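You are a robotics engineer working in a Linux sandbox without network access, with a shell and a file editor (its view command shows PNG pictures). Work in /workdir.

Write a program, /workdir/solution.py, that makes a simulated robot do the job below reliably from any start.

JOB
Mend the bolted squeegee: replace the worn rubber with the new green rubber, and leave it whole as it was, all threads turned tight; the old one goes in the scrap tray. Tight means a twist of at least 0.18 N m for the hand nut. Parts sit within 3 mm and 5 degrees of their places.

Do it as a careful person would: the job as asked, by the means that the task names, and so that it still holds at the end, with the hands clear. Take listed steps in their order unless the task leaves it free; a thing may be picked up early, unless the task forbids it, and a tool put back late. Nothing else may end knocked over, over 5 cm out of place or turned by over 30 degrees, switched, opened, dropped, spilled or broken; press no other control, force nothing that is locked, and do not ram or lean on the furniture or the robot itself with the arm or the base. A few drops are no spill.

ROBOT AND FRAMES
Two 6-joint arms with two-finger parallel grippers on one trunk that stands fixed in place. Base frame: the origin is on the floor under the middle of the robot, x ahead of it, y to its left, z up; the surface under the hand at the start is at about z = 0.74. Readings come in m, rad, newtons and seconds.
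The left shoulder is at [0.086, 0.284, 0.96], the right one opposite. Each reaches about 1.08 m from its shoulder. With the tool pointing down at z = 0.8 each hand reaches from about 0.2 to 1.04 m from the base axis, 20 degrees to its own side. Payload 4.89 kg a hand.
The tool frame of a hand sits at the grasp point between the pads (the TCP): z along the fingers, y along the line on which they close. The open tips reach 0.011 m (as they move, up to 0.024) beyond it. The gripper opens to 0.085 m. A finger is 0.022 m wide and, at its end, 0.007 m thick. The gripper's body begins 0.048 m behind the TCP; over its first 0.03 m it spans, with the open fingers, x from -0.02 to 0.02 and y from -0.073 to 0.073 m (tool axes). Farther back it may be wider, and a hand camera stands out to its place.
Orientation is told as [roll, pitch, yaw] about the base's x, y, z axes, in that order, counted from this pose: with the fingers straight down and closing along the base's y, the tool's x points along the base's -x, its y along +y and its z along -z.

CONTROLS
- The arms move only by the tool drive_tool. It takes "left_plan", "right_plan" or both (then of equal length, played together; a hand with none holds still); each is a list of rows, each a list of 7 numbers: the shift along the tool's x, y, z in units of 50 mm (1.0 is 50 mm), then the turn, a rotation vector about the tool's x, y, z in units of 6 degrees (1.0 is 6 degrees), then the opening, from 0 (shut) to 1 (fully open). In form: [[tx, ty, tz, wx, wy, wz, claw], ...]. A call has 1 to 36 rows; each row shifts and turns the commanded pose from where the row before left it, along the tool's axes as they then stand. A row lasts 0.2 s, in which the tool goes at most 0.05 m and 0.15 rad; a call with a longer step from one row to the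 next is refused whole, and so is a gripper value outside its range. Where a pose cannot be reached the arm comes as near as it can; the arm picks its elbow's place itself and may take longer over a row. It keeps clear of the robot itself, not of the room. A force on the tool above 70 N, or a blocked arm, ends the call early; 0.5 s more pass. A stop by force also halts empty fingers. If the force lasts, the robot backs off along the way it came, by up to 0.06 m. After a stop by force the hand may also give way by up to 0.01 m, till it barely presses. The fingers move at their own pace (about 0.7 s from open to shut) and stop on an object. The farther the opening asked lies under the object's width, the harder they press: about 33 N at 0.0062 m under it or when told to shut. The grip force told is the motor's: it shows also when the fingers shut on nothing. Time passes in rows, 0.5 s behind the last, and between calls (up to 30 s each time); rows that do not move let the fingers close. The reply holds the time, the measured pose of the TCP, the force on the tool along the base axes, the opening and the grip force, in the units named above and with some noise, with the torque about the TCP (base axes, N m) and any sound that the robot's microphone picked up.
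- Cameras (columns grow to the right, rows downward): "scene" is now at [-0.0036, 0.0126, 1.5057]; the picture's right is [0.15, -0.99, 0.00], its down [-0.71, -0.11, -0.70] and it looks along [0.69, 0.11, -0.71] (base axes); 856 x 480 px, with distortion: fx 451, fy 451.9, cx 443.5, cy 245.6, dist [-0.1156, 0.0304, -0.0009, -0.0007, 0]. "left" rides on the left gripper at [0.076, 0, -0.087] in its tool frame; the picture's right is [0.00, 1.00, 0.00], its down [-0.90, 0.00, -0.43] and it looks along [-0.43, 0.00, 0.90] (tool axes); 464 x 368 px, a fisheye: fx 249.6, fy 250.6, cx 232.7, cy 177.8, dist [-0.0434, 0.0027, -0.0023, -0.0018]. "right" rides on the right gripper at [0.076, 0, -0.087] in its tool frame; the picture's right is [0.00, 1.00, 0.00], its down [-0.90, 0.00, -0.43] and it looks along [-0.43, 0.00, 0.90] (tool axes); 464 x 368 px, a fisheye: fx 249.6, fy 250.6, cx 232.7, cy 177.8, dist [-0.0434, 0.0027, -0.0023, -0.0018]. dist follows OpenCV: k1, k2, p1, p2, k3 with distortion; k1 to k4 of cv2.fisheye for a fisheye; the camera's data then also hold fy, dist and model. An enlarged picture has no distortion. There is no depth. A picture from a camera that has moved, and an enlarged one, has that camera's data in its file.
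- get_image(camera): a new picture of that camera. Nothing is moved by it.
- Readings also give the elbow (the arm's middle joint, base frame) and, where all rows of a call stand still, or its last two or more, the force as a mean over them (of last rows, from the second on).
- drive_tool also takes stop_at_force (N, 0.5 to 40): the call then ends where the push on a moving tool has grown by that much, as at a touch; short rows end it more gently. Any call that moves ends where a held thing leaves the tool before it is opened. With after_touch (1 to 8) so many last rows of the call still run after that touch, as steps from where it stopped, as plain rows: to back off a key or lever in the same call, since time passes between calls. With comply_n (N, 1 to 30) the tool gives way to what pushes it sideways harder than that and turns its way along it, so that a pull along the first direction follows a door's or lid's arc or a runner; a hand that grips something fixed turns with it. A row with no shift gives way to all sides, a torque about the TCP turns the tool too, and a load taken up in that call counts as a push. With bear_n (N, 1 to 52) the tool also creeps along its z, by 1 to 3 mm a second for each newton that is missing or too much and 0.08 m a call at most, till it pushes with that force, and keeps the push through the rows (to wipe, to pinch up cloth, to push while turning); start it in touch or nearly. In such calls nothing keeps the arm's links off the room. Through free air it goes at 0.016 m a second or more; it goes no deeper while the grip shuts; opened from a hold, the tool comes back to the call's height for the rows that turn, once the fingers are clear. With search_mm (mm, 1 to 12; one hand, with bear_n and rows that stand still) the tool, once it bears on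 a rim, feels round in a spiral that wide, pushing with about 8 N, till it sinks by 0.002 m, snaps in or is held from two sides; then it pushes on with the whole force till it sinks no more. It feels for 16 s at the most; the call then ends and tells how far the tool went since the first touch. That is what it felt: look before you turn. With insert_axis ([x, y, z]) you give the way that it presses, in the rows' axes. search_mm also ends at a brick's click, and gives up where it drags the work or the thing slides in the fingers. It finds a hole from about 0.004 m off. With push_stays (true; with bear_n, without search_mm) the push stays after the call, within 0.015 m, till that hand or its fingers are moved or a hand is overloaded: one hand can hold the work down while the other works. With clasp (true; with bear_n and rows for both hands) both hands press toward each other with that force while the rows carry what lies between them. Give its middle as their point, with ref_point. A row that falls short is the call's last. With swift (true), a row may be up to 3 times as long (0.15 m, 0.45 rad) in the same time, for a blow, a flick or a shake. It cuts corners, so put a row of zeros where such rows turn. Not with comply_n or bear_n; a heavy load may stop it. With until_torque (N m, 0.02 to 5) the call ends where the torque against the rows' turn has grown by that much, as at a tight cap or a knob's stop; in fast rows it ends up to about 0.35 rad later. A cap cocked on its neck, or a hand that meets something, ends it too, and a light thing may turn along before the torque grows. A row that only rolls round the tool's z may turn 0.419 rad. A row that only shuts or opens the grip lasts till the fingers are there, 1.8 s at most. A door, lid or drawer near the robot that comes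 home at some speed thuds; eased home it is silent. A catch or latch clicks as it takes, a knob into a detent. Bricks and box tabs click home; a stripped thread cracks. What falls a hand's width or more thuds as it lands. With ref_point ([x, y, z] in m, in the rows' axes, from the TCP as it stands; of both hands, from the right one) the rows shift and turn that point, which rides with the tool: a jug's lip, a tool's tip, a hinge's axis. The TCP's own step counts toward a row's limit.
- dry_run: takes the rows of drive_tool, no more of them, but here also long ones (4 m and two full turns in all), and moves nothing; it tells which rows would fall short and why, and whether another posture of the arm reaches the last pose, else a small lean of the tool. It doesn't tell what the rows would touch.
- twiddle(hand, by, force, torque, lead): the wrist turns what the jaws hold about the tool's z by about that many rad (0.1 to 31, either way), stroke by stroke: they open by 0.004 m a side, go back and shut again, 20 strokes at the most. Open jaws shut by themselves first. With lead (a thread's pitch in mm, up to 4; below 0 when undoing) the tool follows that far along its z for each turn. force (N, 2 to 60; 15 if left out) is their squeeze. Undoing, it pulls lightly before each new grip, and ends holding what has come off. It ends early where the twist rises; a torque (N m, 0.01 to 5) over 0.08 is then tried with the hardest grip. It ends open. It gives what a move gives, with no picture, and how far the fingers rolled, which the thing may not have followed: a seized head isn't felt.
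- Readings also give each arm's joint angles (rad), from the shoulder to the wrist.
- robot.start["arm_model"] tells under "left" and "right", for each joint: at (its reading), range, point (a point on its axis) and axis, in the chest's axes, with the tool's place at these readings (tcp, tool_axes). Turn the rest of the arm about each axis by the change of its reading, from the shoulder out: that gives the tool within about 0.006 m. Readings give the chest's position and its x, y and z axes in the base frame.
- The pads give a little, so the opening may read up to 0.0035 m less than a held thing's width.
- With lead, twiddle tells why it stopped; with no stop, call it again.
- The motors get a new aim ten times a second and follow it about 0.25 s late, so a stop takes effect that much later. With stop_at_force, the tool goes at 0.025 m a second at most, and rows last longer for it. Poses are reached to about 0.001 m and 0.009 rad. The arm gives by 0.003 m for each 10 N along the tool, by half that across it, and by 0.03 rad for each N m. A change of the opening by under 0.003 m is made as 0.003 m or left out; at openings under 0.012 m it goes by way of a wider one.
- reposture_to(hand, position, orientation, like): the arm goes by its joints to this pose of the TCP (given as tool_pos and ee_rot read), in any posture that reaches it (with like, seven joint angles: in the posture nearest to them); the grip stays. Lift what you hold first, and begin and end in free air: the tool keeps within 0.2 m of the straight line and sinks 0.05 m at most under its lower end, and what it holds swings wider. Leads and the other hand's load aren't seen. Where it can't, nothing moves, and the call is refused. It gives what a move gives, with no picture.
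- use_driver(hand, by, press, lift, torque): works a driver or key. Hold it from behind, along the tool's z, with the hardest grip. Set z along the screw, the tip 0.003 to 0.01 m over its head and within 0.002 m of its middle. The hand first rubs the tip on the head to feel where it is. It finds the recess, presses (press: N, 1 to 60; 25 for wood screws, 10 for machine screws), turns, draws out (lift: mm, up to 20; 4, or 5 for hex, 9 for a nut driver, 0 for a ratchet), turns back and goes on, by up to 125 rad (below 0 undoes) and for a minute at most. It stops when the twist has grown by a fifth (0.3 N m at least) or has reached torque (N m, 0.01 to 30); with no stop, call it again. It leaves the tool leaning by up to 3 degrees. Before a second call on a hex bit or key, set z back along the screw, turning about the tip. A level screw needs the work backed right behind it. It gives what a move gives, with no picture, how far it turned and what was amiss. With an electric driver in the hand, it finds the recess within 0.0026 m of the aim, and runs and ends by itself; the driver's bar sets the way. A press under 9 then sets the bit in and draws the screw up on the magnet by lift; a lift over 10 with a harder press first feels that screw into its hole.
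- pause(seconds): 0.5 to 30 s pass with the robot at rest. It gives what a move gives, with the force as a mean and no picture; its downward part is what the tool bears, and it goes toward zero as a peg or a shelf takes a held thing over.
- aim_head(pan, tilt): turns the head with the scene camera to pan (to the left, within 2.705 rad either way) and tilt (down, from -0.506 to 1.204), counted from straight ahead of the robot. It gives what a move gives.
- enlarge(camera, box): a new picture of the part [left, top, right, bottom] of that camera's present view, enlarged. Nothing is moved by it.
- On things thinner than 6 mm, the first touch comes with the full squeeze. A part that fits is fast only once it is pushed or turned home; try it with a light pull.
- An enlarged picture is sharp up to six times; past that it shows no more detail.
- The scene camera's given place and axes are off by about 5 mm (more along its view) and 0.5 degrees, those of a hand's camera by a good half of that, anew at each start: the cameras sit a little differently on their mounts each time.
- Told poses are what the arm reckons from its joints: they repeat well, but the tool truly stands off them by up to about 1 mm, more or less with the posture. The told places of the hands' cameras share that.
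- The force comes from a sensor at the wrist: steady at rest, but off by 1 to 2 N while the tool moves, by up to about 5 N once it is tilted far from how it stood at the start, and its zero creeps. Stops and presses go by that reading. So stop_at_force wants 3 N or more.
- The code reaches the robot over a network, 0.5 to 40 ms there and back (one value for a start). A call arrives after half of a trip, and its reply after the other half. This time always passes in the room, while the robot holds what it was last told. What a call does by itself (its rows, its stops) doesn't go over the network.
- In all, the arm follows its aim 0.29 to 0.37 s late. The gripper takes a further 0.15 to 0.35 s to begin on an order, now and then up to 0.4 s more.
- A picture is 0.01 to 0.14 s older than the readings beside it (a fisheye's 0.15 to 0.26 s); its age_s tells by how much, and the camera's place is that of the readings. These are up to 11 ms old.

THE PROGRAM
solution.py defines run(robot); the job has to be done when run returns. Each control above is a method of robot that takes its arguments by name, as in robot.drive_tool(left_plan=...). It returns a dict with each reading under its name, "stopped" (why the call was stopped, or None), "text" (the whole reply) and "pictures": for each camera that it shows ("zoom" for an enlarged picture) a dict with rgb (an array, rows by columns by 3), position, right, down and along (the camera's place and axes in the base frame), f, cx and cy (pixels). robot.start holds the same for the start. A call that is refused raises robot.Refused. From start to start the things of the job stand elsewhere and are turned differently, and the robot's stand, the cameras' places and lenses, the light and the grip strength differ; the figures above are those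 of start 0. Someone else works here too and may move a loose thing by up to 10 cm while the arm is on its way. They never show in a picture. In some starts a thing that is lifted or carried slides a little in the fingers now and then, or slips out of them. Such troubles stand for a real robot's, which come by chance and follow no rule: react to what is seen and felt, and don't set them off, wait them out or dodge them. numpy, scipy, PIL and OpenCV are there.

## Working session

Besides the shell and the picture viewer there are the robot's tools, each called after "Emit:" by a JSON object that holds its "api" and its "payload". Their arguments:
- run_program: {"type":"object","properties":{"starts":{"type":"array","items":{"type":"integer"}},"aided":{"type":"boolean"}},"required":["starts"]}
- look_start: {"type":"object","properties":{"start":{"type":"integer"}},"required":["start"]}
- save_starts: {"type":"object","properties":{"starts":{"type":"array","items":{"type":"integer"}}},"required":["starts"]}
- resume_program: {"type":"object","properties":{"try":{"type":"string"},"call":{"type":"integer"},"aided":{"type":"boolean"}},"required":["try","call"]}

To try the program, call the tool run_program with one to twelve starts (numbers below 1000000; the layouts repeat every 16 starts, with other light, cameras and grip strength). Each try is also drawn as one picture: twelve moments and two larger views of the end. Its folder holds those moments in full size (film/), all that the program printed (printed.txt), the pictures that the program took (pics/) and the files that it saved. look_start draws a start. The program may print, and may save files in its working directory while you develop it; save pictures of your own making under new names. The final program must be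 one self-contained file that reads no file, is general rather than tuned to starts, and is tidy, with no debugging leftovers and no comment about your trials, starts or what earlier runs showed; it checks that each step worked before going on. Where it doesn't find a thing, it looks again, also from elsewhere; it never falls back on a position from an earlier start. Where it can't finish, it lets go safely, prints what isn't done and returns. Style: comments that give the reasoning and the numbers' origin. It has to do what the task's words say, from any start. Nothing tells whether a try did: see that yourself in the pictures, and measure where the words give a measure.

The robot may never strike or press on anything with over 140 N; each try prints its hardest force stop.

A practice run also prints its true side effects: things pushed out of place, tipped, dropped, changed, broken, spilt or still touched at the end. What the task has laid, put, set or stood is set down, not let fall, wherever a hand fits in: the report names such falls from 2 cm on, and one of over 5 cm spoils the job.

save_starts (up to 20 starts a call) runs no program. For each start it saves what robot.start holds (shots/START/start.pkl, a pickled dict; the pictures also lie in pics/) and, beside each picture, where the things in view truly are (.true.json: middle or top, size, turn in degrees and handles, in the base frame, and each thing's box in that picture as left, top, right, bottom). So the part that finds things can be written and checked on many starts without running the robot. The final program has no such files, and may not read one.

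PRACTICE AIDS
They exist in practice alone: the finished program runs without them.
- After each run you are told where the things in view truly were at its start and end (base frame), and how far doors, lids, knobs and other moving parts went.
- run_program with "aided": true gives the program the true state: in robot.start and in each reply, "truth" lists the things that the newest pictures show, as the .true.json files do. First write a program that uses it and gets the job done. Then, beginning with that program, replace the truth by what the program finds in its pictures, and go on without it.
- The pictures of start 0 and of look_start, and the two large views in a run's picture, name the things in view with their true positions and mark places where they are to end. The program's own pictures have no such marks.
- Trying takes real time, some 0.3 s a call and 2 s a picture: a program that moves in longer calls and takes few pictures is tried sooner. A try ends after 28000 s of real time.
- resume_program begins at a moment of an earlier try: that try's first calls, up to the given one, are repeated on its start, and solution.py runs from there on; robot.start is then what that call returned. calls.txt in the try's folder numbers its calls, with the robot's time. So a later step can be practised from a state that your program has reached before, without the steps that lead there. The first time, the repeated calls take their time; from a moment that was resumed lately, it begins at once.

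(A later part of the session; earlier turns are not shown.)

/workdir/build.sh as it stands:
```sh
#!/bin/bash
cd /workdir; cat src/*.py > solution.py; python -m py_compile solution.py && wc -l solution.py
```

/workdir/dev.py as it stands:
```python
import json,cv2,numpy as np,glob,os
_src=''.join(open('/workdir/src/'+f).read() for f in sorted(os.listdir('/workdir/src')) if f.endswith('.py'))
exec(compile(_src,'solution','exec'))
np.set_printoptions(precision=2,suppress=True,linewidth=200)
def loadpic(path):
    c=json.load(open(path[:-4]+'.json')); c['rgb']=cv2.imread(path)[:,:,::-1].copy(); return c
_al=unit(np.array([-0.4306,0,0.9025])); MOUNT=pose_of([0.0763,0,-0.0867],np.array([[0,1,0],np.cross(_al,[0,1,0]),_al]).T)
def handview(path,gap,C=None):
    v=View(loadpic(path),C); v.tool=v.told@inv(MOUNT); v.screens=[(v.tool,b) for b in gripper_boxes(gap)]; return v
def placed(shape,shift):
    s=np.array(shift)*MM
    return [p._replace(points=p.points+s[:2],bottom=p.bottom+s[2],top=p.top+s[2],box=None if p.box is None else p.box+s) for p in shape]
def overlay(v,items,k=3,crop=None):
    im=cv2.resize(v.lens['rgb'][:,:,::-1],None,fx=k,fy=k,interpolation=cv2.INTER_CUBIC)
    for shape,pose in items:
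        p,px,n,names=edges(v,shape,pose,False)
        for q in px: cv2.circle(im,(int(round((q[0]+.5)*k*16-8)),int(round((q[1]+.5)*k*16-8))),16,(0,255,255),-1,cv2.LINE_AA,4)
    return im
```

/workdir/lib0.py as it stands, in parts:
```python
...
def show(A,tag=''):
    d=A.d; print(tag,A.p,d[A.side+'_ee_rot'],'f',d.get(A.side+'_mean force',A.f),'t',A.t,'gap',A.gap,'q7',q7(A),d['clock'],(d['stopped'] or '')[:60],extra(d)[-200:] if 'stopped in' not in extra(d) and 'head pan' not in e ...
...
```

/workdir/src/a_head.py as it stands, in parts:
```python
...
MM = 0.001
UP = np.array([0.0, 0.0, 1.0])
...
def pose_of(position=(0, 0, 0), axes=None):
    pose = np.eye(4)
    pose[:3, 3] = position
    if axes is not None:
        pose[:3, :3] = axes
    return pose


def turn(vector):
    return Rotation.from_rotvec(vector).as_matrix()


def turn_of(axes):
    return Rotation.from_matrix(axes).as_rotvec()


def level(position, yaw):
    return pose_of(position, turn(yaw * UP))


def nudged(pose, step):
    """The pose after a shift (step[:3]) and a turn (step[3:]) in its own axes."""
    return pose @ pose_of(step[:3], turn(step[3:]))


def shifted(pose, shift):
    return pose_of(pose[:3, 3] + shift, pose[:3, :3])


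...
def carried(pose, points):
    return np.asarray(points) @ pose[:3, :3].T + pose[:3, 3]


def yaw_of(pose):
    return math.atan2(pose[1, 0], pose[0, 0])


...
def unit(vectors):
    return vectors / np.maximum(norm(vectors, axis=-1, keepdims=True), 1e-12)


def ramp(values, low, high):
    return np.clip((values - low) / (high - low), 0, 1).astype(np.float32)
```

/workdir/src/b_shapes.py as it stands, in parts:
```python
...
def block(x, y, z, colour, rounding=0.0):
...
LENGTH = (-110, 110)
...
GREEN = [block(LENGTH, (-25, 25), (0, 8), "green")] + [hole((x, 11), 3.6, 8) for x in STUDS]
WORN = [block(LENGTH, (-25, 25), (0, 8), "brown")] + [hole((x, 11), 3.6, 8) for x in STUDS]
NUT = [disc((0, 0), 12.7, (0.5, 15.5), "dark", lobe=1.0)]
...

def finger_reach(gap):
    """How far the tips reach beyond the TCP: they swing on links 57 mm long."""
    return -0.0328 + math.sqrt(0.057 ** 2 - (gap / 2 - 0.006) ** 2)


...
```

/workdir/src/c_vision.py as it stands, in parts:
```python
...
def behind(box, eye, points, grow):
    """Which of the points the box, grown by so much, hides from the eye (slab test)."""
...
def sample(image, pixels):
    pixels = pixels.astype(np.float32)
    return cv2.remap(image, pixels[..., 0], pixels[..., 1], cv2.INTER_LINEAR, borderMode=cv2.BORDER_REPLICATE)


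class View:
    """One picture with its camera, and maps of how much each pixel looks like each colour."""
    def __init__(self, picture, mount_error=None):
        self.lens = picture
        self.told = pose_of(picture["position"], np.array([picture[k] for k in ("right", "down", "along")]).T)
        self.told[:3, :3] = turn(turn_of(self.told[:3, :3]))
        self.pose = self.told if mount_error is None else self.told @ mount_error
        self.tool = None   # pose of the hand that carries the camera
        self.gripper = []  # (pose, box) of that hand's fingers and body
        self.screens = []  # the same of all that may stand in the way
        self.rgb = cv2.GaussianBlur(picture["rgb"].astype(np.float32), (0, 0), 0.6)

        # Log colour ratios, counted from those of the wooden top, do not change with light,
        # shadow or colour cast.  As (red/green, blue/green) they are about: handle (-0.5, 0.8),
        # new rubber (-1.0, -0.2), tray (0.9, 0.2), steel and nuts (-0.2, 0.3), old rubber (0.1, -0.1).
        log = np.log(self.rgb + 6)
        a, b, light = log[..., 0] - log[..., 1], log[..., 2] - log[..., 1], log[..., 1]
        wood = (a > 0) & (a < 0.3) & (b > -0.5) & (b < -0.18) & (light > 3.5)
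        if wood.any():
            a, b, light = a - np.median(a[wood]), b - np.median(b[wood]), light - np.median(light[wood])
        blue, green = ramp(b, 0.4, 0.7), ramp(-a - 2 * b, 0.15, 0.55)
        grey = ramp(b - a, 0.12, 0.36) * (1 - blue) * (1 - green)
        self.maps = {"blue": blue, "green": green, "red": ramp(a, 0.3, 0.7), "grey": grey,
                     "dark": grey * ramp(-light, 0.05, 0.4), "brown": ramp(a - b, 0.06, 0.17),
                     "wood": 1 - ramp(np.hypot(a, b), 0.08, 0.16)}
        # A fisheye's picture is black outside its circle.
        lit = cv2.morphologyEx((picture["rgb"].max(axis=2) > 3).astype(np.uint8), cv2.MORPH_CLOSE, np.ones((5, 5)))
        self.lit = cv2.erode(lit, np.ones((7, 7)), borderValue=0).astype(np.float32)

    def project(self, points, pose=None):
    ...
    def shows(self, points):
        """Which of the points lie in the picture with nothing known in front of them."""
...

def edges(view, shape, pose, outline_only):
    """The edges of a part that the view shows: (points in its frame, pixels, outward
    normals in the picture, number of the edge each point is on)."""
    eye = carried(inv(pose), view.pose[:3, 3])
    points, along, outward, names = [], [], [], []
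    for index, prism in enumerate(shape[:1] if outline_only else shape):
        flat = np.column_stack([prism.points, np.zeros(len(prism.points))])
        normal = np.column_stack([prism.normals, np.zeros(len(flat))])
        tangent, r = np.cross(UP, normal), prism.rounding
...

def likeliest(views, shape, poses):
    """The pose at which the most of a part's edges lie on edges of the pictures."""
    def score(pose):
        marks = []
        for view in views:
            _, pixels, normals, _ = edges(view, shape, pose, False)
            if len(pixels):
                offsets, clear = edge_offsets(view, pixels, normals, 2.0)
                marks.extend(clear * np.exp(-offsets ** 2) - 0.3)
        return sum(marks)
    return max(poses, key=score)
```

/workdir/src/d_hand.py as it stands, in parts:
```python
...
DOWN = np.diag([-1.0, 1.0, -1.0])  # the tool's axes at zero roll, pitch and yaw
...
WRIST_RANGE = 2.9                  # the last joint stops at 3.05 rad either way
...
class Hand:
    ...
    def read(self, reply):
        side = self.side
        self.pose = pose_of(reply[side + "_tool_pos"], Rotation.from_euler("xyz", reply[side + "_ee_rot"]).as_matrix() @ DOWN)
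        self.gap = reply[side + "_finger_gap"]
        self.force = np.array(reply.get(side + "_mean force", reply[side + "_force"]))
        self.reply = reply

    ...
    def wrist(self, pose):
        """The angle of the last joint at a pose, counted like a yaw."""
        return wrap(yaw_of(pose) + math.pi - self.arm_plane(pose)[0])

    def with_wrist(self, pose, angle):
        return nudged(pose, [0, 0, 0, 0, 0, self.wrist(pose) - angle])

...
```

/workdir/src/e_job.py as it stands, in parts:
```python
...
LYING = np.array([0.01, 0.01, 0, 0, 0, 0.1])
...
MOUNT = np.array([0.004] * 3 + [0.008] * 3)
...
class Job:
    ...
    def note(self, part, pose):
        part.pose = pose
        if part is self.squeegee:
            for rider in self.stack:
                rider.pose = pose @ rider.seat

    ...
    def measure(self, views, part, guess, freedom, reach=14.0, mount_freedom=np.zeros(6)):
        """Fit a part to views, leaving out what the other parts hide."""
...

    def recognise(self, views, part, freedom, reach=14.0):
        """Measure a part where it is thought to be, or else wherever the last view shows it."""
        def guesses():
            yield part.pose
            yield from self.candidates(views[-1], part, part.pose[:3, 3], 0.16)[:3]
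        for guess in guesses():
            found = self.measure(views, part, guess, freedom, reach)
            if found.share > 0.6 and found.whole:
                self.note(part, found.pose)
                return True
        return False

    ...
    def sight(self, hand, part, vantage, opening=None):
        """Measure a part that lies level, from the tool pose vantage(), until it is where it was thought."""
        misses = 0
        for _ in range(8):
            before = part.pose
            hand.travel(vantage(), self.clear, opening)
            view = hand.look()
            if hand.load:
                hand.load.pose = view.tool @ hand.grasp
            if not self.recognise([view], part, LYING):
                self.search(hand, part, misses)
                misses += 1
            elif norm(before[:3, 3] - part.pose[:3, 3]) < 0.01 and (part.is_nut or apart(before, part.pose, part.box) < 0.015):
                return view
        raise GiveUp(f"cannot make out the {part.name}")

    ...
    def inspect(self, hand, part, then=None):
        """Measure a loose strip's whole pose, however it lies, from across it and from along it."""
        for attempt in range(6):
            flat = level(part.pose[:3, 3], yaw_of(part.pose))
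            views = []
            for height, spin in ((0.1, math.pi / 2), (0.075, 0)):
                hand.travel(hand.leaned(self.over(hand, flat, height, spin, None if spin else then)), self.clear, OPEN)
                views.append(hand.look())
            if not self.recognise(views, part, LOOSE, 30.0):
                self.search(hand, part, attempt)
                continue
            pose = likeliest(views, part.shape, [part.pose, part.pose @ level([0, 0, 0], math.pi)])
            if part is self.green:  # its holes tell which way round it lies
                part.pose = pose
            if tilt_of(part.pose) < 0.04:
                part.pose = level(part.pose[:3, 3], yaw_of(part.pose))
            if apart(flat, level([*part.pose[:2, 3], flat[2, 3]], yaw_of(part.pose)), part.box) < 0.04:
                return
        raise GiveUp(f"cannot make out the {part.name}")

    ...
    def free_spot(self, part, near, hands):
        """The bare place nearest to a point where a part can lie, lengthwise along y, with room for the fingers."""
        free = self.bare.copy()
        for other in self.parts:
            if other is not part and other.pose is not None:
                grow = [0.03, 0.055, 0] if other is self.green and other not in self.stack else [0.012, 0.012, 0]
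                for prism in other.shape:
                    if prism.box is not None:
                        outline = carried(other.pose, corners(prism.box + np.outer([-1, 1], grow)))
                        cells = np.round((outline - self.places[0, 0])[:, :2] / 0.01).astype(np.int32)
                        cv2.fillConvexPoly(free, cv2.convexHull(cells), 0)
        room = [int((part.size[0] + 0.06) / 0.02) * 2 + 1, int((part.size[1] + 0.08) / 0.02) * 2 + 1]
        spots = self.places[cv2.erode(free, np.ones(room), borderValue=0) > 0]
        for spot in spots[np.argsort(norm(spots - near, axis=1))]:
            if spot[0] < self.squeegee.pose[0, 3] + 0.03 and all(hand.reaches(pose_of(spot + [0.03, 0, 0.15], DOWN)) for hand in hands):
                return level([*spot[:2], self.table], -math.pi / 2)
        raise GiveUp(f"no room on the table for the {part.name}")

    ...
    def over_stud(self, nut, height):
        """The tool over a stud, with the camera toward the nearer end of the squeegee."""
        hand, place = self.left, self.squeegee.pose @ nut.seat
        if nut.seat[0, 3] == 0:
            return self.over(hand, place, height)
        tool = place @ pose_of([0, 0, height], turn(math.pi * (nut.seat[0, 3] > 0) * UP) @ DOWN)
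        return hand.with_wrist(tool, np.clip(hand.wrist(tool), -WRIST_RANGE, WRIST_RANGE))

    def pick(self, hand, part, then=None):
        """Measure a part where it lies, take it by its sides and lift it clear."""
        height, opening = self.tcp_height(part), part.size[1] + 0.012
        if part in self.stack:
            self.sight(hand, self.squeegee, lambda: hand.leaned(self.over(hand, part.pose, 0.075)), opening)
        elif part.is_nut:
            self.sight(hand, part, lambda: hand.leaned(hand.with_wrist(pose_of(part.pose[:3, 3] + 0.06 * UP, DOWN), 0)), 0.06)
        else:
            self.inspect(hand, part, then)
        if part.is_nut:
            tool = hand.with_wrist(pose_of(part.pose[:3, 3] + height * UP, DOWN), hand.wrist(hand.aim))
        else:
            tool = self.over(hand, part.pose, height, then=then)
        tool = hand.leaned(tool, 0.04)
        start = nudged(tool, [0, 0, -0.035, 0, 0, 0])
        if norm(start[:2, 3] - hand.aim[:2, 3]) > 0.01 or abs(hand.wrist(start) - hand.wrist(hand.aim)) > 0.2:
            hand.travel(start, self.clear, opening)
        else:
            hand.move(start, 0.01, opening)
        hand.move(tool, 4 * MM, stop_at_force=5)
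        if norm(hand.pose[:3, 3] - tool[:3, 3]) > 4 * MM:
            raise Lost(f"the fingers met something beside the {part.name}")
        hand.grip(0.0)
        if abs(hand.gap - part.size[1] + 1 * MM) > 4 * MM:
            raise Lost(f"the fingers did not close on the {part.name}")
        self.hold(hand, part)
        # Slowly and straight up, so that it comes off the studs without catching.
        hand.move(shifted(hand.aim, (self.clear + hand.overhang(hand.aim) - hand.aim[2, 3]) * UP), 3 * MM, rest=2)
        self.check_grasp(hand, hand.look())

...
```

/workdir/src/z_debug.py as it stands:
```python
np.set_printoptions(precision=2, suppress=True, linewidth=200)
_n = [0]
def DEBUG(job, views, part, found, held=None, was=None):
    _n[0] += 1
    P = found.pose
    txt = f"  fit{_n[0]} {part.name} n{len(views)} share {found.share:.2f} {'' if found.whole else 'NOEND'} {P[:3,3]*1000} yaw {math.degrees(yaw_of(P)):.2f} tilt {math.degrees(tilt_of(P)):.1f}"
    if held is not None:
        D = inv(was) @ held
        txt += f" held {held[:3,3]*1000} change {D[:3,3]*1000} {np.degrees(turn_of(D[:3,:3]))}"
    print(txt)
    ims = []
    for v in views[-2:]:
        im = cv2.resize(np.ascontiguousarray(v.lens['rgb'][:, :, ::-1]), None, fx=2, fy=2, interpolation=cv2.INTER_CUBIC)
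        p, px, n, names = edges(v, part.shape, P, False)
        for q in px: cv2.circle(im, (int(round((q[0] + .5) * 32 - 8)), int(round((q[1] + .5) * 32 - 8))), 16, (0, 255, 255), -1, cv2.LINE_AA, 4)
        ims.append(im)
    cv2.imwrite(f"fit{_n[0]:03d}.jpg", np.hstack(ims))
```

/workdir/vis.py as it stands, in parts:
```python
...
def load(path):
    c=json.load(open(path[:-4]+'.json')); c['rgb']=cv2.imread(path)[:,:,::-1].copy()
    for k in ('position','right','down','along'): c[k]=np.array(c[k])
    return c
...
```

View /workdir/tmp/m.png

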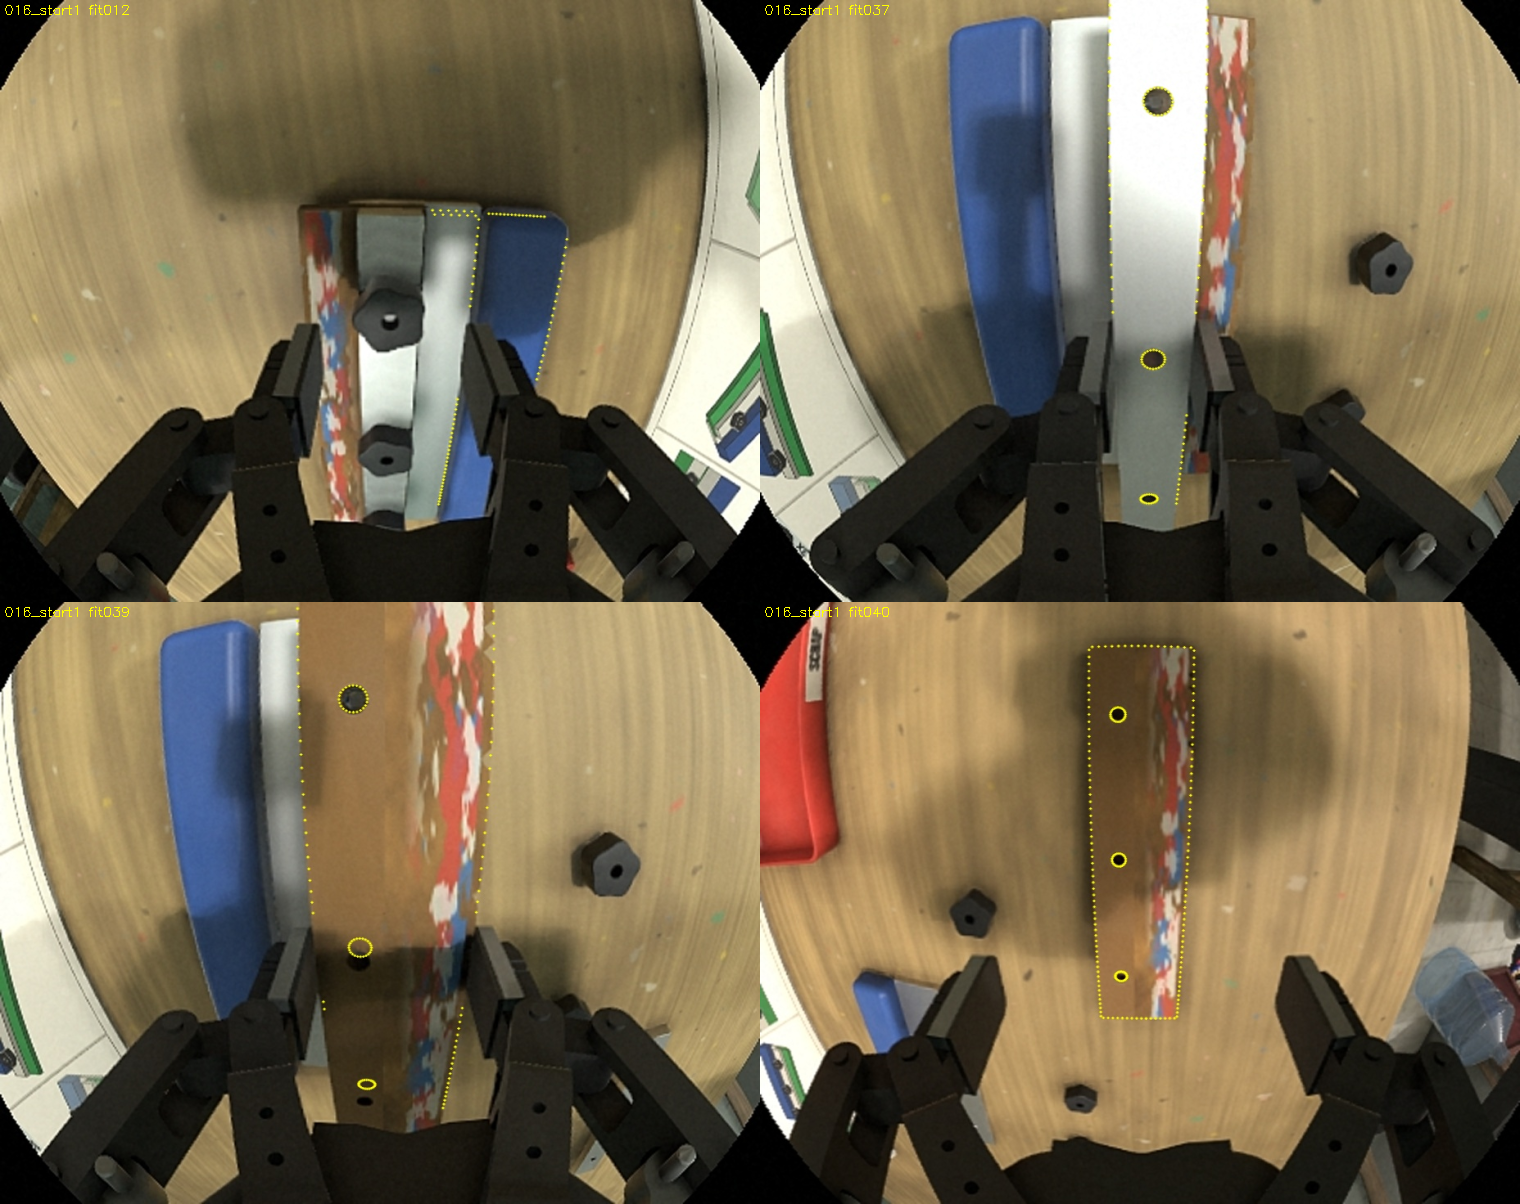

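```bash
cd /workdir; grep -n "get_image" runs/016_start1/calls.txt | head -20 | cut -c1-100 | tr '\n' ';'; python - <<'E'
from dev import *
fs=sorted(glob.glob('runs/016_start1/pics/*_left.png')); print([f[-12:-9] for f in fs])
v=View(loadpic(fs[13]))
a=cv2.resize(v.lens['rgb'][110:170,230:360,::-1],None,fx=6,fy=6,interpolation=cv2.INTER_CUBIC)
b=cv2.resize((v.maps['blue'][110:170,230:360]*255).astype(np.uint8),None,fx=6,fy=6,interpolation=cv2.INTER_NEAREST)
cv2.imwrite('tmp/m.png',np.hstack([cv2.convertScaleAbs(a,alpha=2),cv2.cvtColor(b,cv2.COLOR_GRAY2BGR)]))
print(fs[13]); print(v.lens['rgb'][118:138,315].tolist())
E
```

```text
5:5 8.3 s get_image;12:12 29.7 s get_image;16:16 36.4 s get_image;19:19 41.5 s get_image;22:22 44.1 s get_image;26:26 52.6 s get_image;29:29 56.2 s get_image;31:31 58.0 s get_image;33:33 59.7 s get_image;35:35 63.6 s get_image;37:37 65.3 s get_image;39:39 69.3 s get_image;41:41 71.0 s get_image;43:43 74.5 s get_image;45:45 76.2 s get_image;49:49 86.8 s get_image;53:53 92.4 s get_image;60:60 106.5 s get_image;64:64 118.8 s get_image;68:68 129.9 s get_image;['000', '016', '021', '025', '028', '033', '037', '039', '041', '044', '046', '049', '051', '054', '056', '061', '066', '075', '080', '086', '091', '096', '101', '118', '123', '131', '136', '141', '145', '150', '155', '171', '176', '184', '188', '193', '197', '202', '206', '222', '228', '239', '244']
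runs/016_start1/pics/054_left.png
[[116, 135, 173], [119, 136, 175], [120, 136, 178], [116, 134, 175], [116, 134, 172], [117, 137, 174], [121, 140, 178], [121, 139, 176], [120, 138, 175], [121, 139, 178], [119, 136, 174], [122, 140, 177], [121, 139, 176], [120, 138, 175], [119, 137, 173], [116, 135, 172], [105, 125, 163], [107, 126, 167], [103, 122, 166], [95, 113, 153]]
```

View /workdir/tmp/m.png

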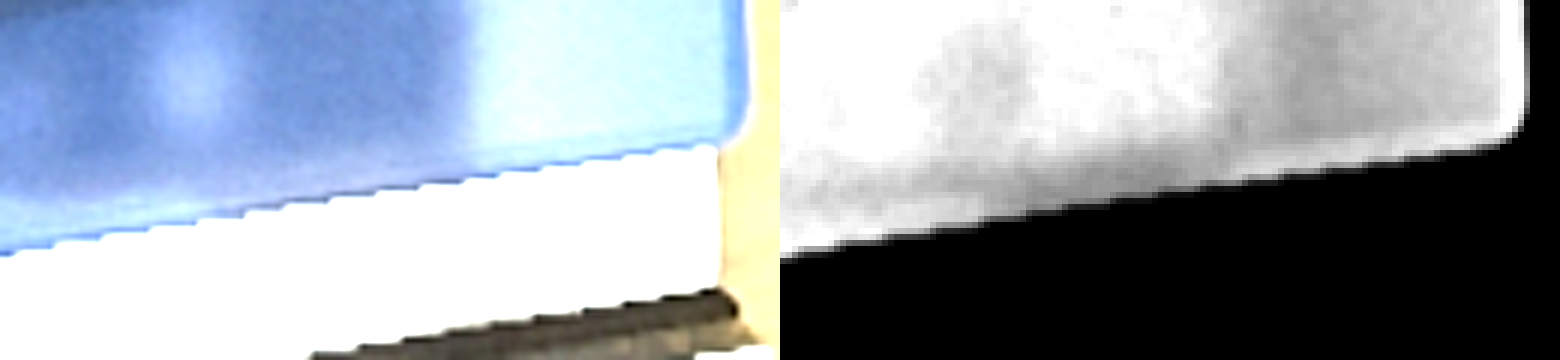

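```bash
cd /workdir; python - <<'E'
from dev import *
v=View(loadpic('runs/016_start1/pics/061_left.png'))
a=cv2.resize(v.lens['rgb'][110:160,230:360,::-1],None,fx=6,fy=6,interpolation=cv2.INTER_CUBIC)
b=cv2.resize((v.maps['blue'][110:160,230:360]*255).astype(np.uint8),None,fx=6,fy=6,interpolation=cv2.INTER_NEAREST)
cv2.imwrite('tmp/m.png',np.hstack([cv2.convertScaleAbs(a,alpha=2),cv2.cvtColor(b,cv2.COLOR_GRAY2BGR)]))
print(v.lens['rgb'][118:138,315].tolist())
E
```

```text
[[53, 46, 30], [52, 47, 29], [47, 40, 26], [44, 38, 25], [37, 32, 21], [33, 27, 17], [32, 26, 17], [32, 27, 20], [36, 33, 29], [45, 44, 43], [55, 55, 58], [56, 56, 61], [51, 54, 63], [43, 49, 60], [32, 43, 57], [32, 42, 61], [30, 43, 63], [31, 44, 65], [36, 49, 69], [35, 48, 70]]
```

View /workdir/tmp/m.png

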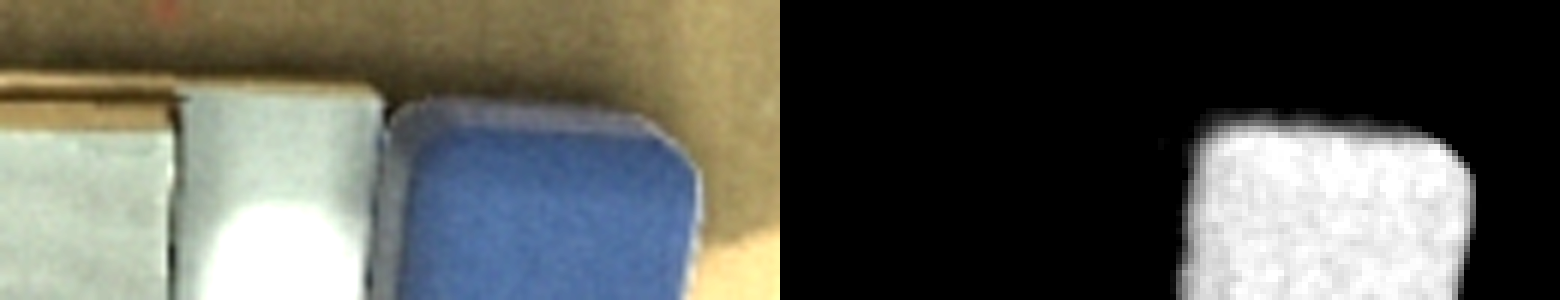

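```bash
cd /workdir; python - <<'E'
s=open('src/b_shapes.py').read()
s=s.replace('block(LENGTH, (-25, 25), (0, 8), "brown")','block(LENGTH, (-22.5, 25), (0, 8), "brown")')
s=s.replace('''

def finger_reach''','''
# The colour of a wall seen at a slant, by the colour of the top.  The glossy grip and nuts
# turn grey there, and the steel walls mirror the table, so that only their top edge shows.
WALLS = {"blue": "cool", "dark": "cool", "green": "green", "brown": "brown", "red": "red"}


def finger_reach''')
open('src/b_shapes.py','w').write(s)
s=open('src/c_vision.py').read()
s=s.replace('''        blue, green = ramp(b, 0.4, 0.7), ramp(-a - 2 * b, 0.15, 0.55)
        grey = ramp(b - a, 0.12, 0.36) * (1 - blue) * (1 - green)
        self.maps = {"blue": blue, "green": green, "red": ramp(a, 0.3, 0.7), "grey": grey,
                     "dark": grey * ramp(-light, 0.05, 0.4), "brown": ramp(a - b, 0.06, 0.17),
''','''        blue, green, red = ramp(b, 0.38, 0.6), ramp(-a - 2 * b, 0.15, 0.55), ramp(a, 0.3, 0.7)
        cool = ramp(b - a, 0.12, 0.36) * (1 - green)
        self.maps = {"blue": blue, "green": green, "red": red, "cool": cool, "grey": cool * (1 - blue),
                     "dark": cool * (1 - blue) * ramp(-light, 0.05, 0.4), "brown": ramp(a - b, 0.06, 0.17) * (1 - red),
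''')
i=s.index('def edges('); j=s.index('def likeliest')
s=s[:i]+'''# points: in the part's frame; pixels, normals: in the picture, the normals outward;
# names: which edge each point is on; feet: whether at the foot of a wall; rim: whether on the colour's outline.
Edges = namedtuple("Edges", "points pixels normals names feet rim")


def edges(view, shape, pose):
    """The edges of a part that a view should show."""
    eye = carried(inv(pose), view.pose[:3, 3])
    found = []
    for index, prism in enumerate(shape):
        flat = np.column_stack([prism.points, np.zeros(len(prism.points))])
        normal = np.column_stack([prism.normals, np.zeros(len(flat))])
        tangent, r = np.cross(UP, normal), prism.rounding
        # A wall that faces the eye shows its foot, and its top edge unless that is rounded.
        facing = (np.sum(normal * (eye - flat), axis=1) > 0) & (prism.top > prism.bottom)
        coloured = facing & (prism.colour in WALLS)
        for foot, keep, rim in ((False, ~facing | (r == 0), ~coloured), (True, facing, coloured)):
            core = flat - r * normal + (prism.bottom + r if foot else prism.top - r) * UP
            out = unit(np.cross(tangent, eye - core))
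            found.append([a[keep] for a in (core + r * out, tangent, out, index * 8 + foot * 4 + prism.sides,
                                            np.full(len(flat), foot), rim & (index == 0))])
    points, along, outward, names, feet, rim = map(np.concatenate, zip(*found))
    seen = view.shows(carried(pose, points))
    for index, prism in enumerate(shape):
        if prism.box is not None:
            seen &= (names // 8 == index) | ~behind(prism.box, eye, points, -max(0.3 * MM, 0.3 * prism.rounding))
    pixels = view.project(carried(pose, points))
    normals = unit(view.project(carried(pose, points + 0.1 * MM * along)) - pixels)[:, ::-1] * [1, -1]
    normals *= np.sign(np.sum(normals * (view.project(carried(pose, points + 0.1 * MM * outward)) - pixels), axis=1))[:, None]
    return Edges(*(a[seen] for a in (points, pixels, normals, names, feet, rim)))


def edge_offsets(view, shown, reach, colour=None):
    """How far along its normal each edge point is really seen (px), and how clearly (0 to 1).

    With a colour it is where that colour ends; without, the sharpest change of any kind."""
    if not len(shown.points):
        return np.zeros(0), np.zeros(0)
    half = 5 if colour else 1  # half-pixel steps on either side that are compared
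    steps = np.arange(-round(2 * reach) - half, round(2 * reach) + half + 1) * 0.5
    pixels = shown.pixels[:, None] + steps[:, None] * shown.normals[:, None]
    if colour:
        line = np.where(shown.feet[:, None], sample(view.maps[WALLS.get(colour, colour)], pixels), sample(view.maps[colour], pixels))
    else:
        line = sample(view.rgb, pixels)
    count, offsets = len(steps) - 2 * half, steps[half + 1:-half - 1]
    change = sum(line[:, i:i + count] - line[:, 2 * half - i:2 * half - i + count] for i in range(half)) / half
    # Grain is 2 to 4 grey levels a pixel, so a change of 20 levels is a sure edge.
    change = change / 0.6 * shown.rim[:, None] if colour else norm(change, axis=-1) / 20
    before, here, after = change[:, :-2], change[:, 1:-1], change[:, 2:]
    peaks = np.where((here >= before) & (here > after), here, 0)
    pick = np.arange(len(pixels)), (peaks * np.exp(-0.5 * (offsets / (0.8 * reach)) ** 2)).argmax(axis=1)
    between = 0.25 * (before - after)[pick] / np.minimum((before - 2 * here + after)[pick], -1e-6)
    return offsets[pick[1]] + np.clip(between, -0.25, 0.25), ramp(peaks[pick], 0.25, 1)


def agreement(views, shape, pose):
    """How much of a part's outline the pictures show where it should be (the worse of its ends and
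    its long sides; none if its top has the wrong colour), and whether both were in view."""
    prism, found, total, inside = shape[0], np.zeros(2), np.zeros(2), []
    top = np.column_stack([prism.points - 0.3 * prism.normals * np.ptp(prism.box[:, 1]), np.full(len(prism.points), prism.top)])
    for view in views:
        shown = edges(view, shape, pose)
        (wide, coloured), (close, sharp) = edge_offsets(view, shown, 3.0, prism.colour), edge_offsets(view, shown, 2.0)
        hits = ((coloured > 0.3) & (np.abs(wide) < 1.5)) | ((sharp > 0.3) & (np.abs(close) < 1))
        kinds = shown.names[shown.rim] // 2 % 2
        found += np.bincount(kinds, hits[shown.rim], 2)
        total += np.bincount(kinds, minlength=2)
        points = carried(pose, top)
        inside.extend(sample(view.maps[prism.colour], view.project(points)[None])[0][view.shows(points)])
    if total.max() < 10 or len(inside) < 5 or np.mean(inside) < 0.3:
        return 0.0, False
    return min((found / np.maximum(total, 1))[total >= 6]), total.min() >= 6


# share, whole: see agreement(); mount: the correction of the camera's pose.
Fit = namedtuple("Fit", "pose share whole mount")


def fit(views, shape, guess, freedom, reach, mount_freedom=np.zeros(6)):
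    """Move a part from a guess, by about its freedom at most, till its edges lie on the pictures'.

    The colour's outline, which cannot be mistaken, is matched first, from reach pixels
    away.  Then all edges are matched to the brightness, which is sharper."""
    scale = np.concatenate([freedom, mount_freedom])
    free, state, cameras = np.flatnonzero(scale), np.zeros(12), [view.pose for view in views]
    colour = shape[0].colour
    for distance, by in ((reach, colour), (0.6 * reach, colour), (max(4.0, 0.3 * reach), colour), (2.5, None), (2.0, None)):
        matches, weights = [], []
        for view in views:
            shown = edges(view, shape, nudged(guess, state[:6]))
            offsets, clear = edge_offsets(view, shown, max(distance, 3.0) if by else distance, by)
            matches.append((shown.points, shown.pixels + offsets[:, None] * shown.normals, shown.normals))
            # Points on one edge share their errors: a whole edge is worth about 8 of them.
            weights.extend(clear * np.minimum(1, 8 / np.bincount(shown.names, minlength=1)[shown.names]))

        def misses(trial):
            pose = nudged(guess, trial[:6])
            return np.concatenate([np.sum((view.project(carried(pose, points), nudged(camera, trial[6:])) - seen) * normals, axis=1)
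                                   for view, camera, (points, seen, normals) in zip(views, cameras, matches)])

        miss, step = misses(state), np.zeros(len(free))
        slopes = np.column_stack([(misses(state + 1e-3 * scale[i] * np.eye(12)[i]) - miss) / 1e-3 for i in free])
        # Least squares with Cauchy weights of shrinking width; a good point is off by about half a pixel.
        for width in np.geomspace(distance, max(0.5, distance / 8), 6):
            weight = np.array(weights) / (1 + ((miss + slopes @ step) / width) ** 2) / 0.5 ** 2
            step = -np.linalg.solve(slopes.T @ (slopes * weight[:, None]) + np.eye(len(free)),
                                    slopes.T @ (weight * miss) + state[free] / scale[free])
        state[free] += step * scale[free]
        for view, camera in zip(views, cameras):
            view.pose = nudged(camera, state[6:])
    pose = nudged(guess, state[:6])
    result = Fit(pose, *agreement(views, shape, pose), nudged(np.eye(4), state[6:]))
    for view, camera in zip(views, cameras):
        view.pose = camera
    return result


def likeliest(views, shape, poses):
    """The pose at which the most of a part's edges lie on edges of the pictures."""
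    def score(pose):
        marks = [edge_offsets(view, edges(view, shape, pose), 2.0) for view in views]
        return sum(np.sum(clear * np.exp(-offsets ** 2) - 0.3) for offsets, clear in marks)
    return max(poses, key=score)


'''
s=s.replace('''        seen = sample(self.lit, self.project(points)[:, None])[:, 0] > 0.5 if len(points) < 30000 else \\
            np.concatenate([self.shows(part) for part in np.array_split(points, 2)])
''','''        column, row = np.round(self.project(points)).astype(int).T
        seen = self.lit[np.clip(row, 0, len(self.lit) - 1), np.clip(column, 0, self.lit.shape[1] - 1)]
''')
s=s.replace("borderValue=0).astype(np.float32)","borderValue=0) > 0")
open('src/c_vision.py','w').write(s)

s=open('src/e_job.py').read()
s=s.replace('''    def recognise(self, views, part, freedom, reach=14.0):''','''    def recognise(self, hand, views, part, freedom, reach=14.0):''')
s=s.replace('''            found = self.measure(views, part, guess, freedom, reach)
            if found.share > 0.6''','''            found = self.measure(views, part, guess, freedom, reach, MOUNT * (hand.mount_error is None))
            if found.share > 0.6''')
s=s.replace('self.recognise([view]','self.recognise(hand, [view]').replace('self.recognise(views','self.recognise(hand, views')
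i=s.index('        """The tool over a stud, with'); j=s.index('    def pick(')
s=s[:i]+'''        """The tool over a stud, turned so that the camera has the blue grip in full view beneath it."""
        hand = self.left
        tool = self.squeegee.pose @ nut.seat @ pose_of([0, 0, height], turn(-math.pi / 2 * UP) @ DOWN)
        return hand.with_wrist(tool, np.clip(hand.wrist(tool), -WRIST_RANGE, WRIST_RANGE))

'''+s[j:]
open('src/e_job.py','w').write(s)
s=open('src/z_debug.py').read()
s=s.replace("p, px, n, names = edges(v, part.shape, P, False)","px = edges(v, part.shape, P).pixels")
open('src/z_debug.py','w').write(s)
s=open('dev.py').read()
s=s.replace("p,px,n,names=edges(v,shape,pose,False)","px=edges(v,shape,pose).pixels").replace("v.screens=[","v.screens=v.gripper=[")
s+="\ndef DEBUG(*a,**k): pass\n"
open('dev.py','w').write(s)
E
cat > t8.py <<'E'
from dev import *
import pickle
class R: 
    start=pickle.load(open('shots/1/start.pkl','rb'))
J=Job(R()); J.table=.7403
D='runs/016_start1/pics/'
P=level([.876,.222,.7403],math.radians(-98)); J.note(J.squeegee,P)
MOUNT_T=MOUNT
import dev
_al=unit(np.array([-0.4306,0,0.9025]))
FREE=np.array([.004]*3+[.008]*3)
vs=[handview(D+f'{n:03d}_left.png',.085) for n in (37,39,41,44,46,49,51,54,56)][1:]
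F=J.measure(vs,J.squeegee,shifted(P,[.003,.003,0]),LYING,20,FREE); print(F.pose[:3,3]*1000,math.degrees(yaw_of(F.pose)),F.share,F.mount[:3,3]*1000,np.degrees(turn_of(F.mount[:3,:3])))
for n,g in [(n,.085) for n in (16,21,25,28,33,37,39,41,44,46,49,51,54,56)]+[(61,.045),(66,.036)]:
  try:
    v=handview(D+f'{n:03d}_left.png',g,F.mount); G=J.measure([v],J.squeegee,shifted(P,[.002,-.002,0]),LYING); E=inv(F.pose)@G.pose
    v=handview(D+f'{n:03d}_left.png',g); H=J.measure([v],J.squeegee,shifted(P,[.002,-.002,0]),LYING,14,FREE)
    print(n,np.array([E[0,3]*1000,E[1,3]*1000,yaw_of(E)*75]),round(G.share,2),G.whole,'uncal',round(H.share,2))
  except Exception as e: print(n,e)
E
python t8.py
```

```text
[876.46 221.77 740.3 ] -98.03552936697842 0.9955621301775148 [-3.65  2.89  1.85] [-0.42  0.1  -0.28]
16 [ 0.01 -0.32  0.07] 1.0 True uncal 1.0
21 [ 0.25 -0.17  0.29] 1.0 True uncal 1.0
25 [ 0.   -0.28  0.11] 1.0 True uncal 1.0
28 [-0.06 -0.23  0.15] 1.0 True uncal 1.0
33 [ 0.29 -0.13  0.14] 1.0 True uncal 1.0
37 [-0.02  0.    0.13] 1.0 True uncal 1.0
39 [0.27 0.17 0.09] 0.97 True uncal 1.0
41 [-0.14  0.05 -0.14] 1.0 True uncal 1.0
44 [ 0.13 -0.27  0.23] 1.0 True uncal 1.0
46 [ 0.34 -0.35  0.24] 1.0 True uncal 0.98
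49 [0.26 0.11 0.01] 0.98 True uncal 0.99
51 [-0.14 -0.29 -0.09] 0.98 True uncal 0.98
54 [-0.08  0.04  0.27] 1.0 True uncal 1.0
56 [ 0.13 -0.17  0.23] 1.0 True uncal 1.0
61 [ 0.58 -0.01  0.31] 1.0 True uncal 1.0
66 [-0.37  1.04  0.19] 0.97 True uncal 0.97
```

```bash
cd /workdir && ./build.sh && wc -l src/*.py solution.py && cat src/a_head.py src/b_shapes.py
```

```text
1140 solution.py
    91 src/a_head.py
    78 src/b_shapes.py
   240 src/c_vision.py
   149 src/d_hand.py
   565 src/e_job.py
    17 src/z_debug.py
  1140 solution.py
  2280 total
"""Mend the bolted squeegee.

Nuts off, clamp bar off, worn rubber into the scrap tray, green rubber on, bar on,
nuts on and tight.  The left hand does the work on the squeegee.  The tray lies
beyond its reach, so the right hand takes the worn rubber over from the table.

Every part is found by its colour and then measured by fitting its edges to the
hand camera's picture.  Lengths are in metres, angles in radians, and a pose is a
4 x 4 matrix in the base frame.
"""
import math
from collections import namedtuple

import cv2
import numpy as np
from numpy.linalg import inv, norm
from scipy.spatial.transform import Rotation

MM = 0.001
UP = np.array([0.0, 0.0, 1.0])


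class GiveUp(Exception):
    """The job cannot go on."""


class Lost(Exception):
    """The part is not in the fingers, or not as it should be: it has to be taken anew."""


# ---------------------------------------------------------------------------
# Poses
# ---------------------------------------------------------------------------

def pose_of(position=(0, 0, 0), axes=None):
    pose = np.eye(4)
    pose[:3, 3] = position
    if axes is not None:
        pose[:3, :3] = axes
    return pose


def turn(vector):
    return Rotation.from_rotvec(vector).as_matrix()


def turn_of(axes):
    return Rotation.from_matrix(axes).as_rotvec()


def level(position, yaw):
    return pose_of(position, turn(yaw * UP))


def nudged(pose, step):
    """The pose after a shift (step[:3]) and a turn (step[3:]) in its own axes."""
    return pose @ pose_of(step[:3], turn(step[3:]))


def shifted(pose, shift):
    return pose_of(pose[:3, 3] + shift, pose[:3, :3])


def at_height(pose, z):
    return shifted(pose, (z - pose[2, 3]) * UP)


def carried(pose, points):
    return np.asarray(points) @ pose[:3, :3].T + pose[:3, 3]


def yaw_of(pose):
    return math.atan2(pose[1, 0], pose[0, 0])


def tilt_of(pose):
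    return math.acos(min(1.0, abs(pose[2, 2])))


def wrap(angle):
    return (angle + math.pi) % (2 * math.pi) - math.pi


def unit(vectors):
    return vectors / np.maximum(norm(vectors, axis=-1, keepdims=True), 1e-12)


def ramp(values, low, high):
    return np.clip((values - low) / (high - low), 0, 1).astype(np.float32)


# ---------------------------------------------------------------------------
# Shapes
#
# A part is a list of upright prisms in its own frame: x along its length, y toward
# the squeegee's handle, z up from its underside.  Sizes (mm) were measured in close
# pictures of the parts.
# ---------------------------------------------------------------------------

# points, normals: the outline and its outward normals; sides: which edge a point is on;
# rounding: radius of the top and bottom edges; box: its bounds, to tell what it hides.
Prism = namedtuple("Prism", "points normals sides bottom top rounding colour box")


def block(x, y, z, colour, rounding=0.0):
    points, normals, sides = [], [], []
    spans, margin = (x, y), rounding + 1.5
    for side, (axis, end) in enumerate(((0, 0), (0, 1), (1, 0), (1, 1))):
        low, high = spans[1 - axis]
        for along in np.linspace(low + margin, high - margin, 60 if axis else 16):
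            points.append((along, spans[1][end]) if axis else (spans[0][end], along))
            normals.append(np.eye(2)[axis] * (2 * end - 1))
            sides.append(side)
    return Prism(np.array(points) * MM, np.array(normals), np.array(sides), z[0] * MM, z[1] * MM,
                 rounding * MM, colour, np.array([x, y, z]).T * MM)


def disc(centre, radius, z, colour, lobe=0.0, count=60):
    """A round prism; with lobe, its radius swells and shrinks five times round."""
    angle = np.arange(count) * 2 * math.pi / count
    out = np.column_stack([np.cos(angle), np.sin(angle)])
    points = out * (radius + lobe * np.cos(5 * angle))[:, None]
    tangents = np.roll(points, -1, axis=0) - np.roll(points, 1, axis=0)
    box = [[centre[0] - radius - lobe, centre[1] - radius - lobe, z[0]],
           [centre[0] + radius + lobe, centre[1] + radius + lobe, z[1]]]
    return Prism((points + centre) * MM, unit(tangents[:, ::-1] * [1, -1]), np.arange(count) * 4 // count,
                 z[0] * MM, z[1] * MM, 0.0, colour, np.array(box) * MM)


def hole(centre, radius, z):
    """The upper rim of a hole."""
    rim = disc(centre, radius, (z, z), "hole", count=24)
    return rim._replace(normals=-rim.normals, box=None)


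STUDS = (-75.0, 0.0, 75.0)
STUD_TOP = 36 * MM
LENGTH = (-110, 110)
HANDLE = [block((-109.6, 109.6), (38.4, 73.6), (0, 21.2), "blue", rounding=3),
          block((-109.6, 109.6), (-17, 37.4), (0, 7), "grey")]
HANDLE[1].box[1, 1] = 42 * MM  # the plate hides the foot of the blue grip
BAR = [block(LENGTH, (-12, 12), (0, 10), "grey")] + [hole((x, 0), 3.6, 10) for x in STUDS]
GREEN = [block(LENGTH, (-25, 25), (0, 8), "green")] + [hole((x, 11), 3.6, 8) for x in STUDS]
WORN = [block(LENGTH, (-22.5, 25), (0, 8), "brown")] + [hole((x, 11), 3.6, 8) for x in STUDS]
NUT = [disc((0, 0), 12.7, (0.5, 15.5), "dark", lobe=1.0)]
TRAY = [block((-135, 135), (-55, 55), (0, 30), "red")]

# The colour of a wall seen at a slant, by the colour of the top.  The glossy grip and nuts
# turn grey there, and the steel walls mirror the table, so that only their top edge shows.
WALLS = {"blue": "cool", "dark": "cool", "green": "green", "brown": "brown", "red": "red"}


def finger_reach(gap):
    """How far the tips reach beyond the TCP: they swing on links 57 mm long."""
    return -0.0328 + math.sqrt(0.057 ** 2 - (gap / 2 - 0.006) ** 2)


def gripper_boxes(gap):
    """Boxes in the tool frame that cover the fingers, their links and the body."""
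    half, tip = gap / 2, finger_reach(gap)
    boxes = [np.array([[-0.02, -0.075, -0.12], [0.02, 0.075, -0.054]])]
    for side in ([1, 1, 1], [1, -1, 1]):
        for corners in ([[-0.011, half, tip - 0.04], [0.011, half + 0.01, tip]],
                        [[-0.012, half, -0.06], [0.012, half + 0.035, tip - 0.037]],
                        [[-0.019, 0.4 * half + 0.005, -0.06], [0.019, half + 0.01, tip - 0.052]]):
            boxes.append(np.sort(np.multiply(corners, side), axis=0))
    return boxes
```

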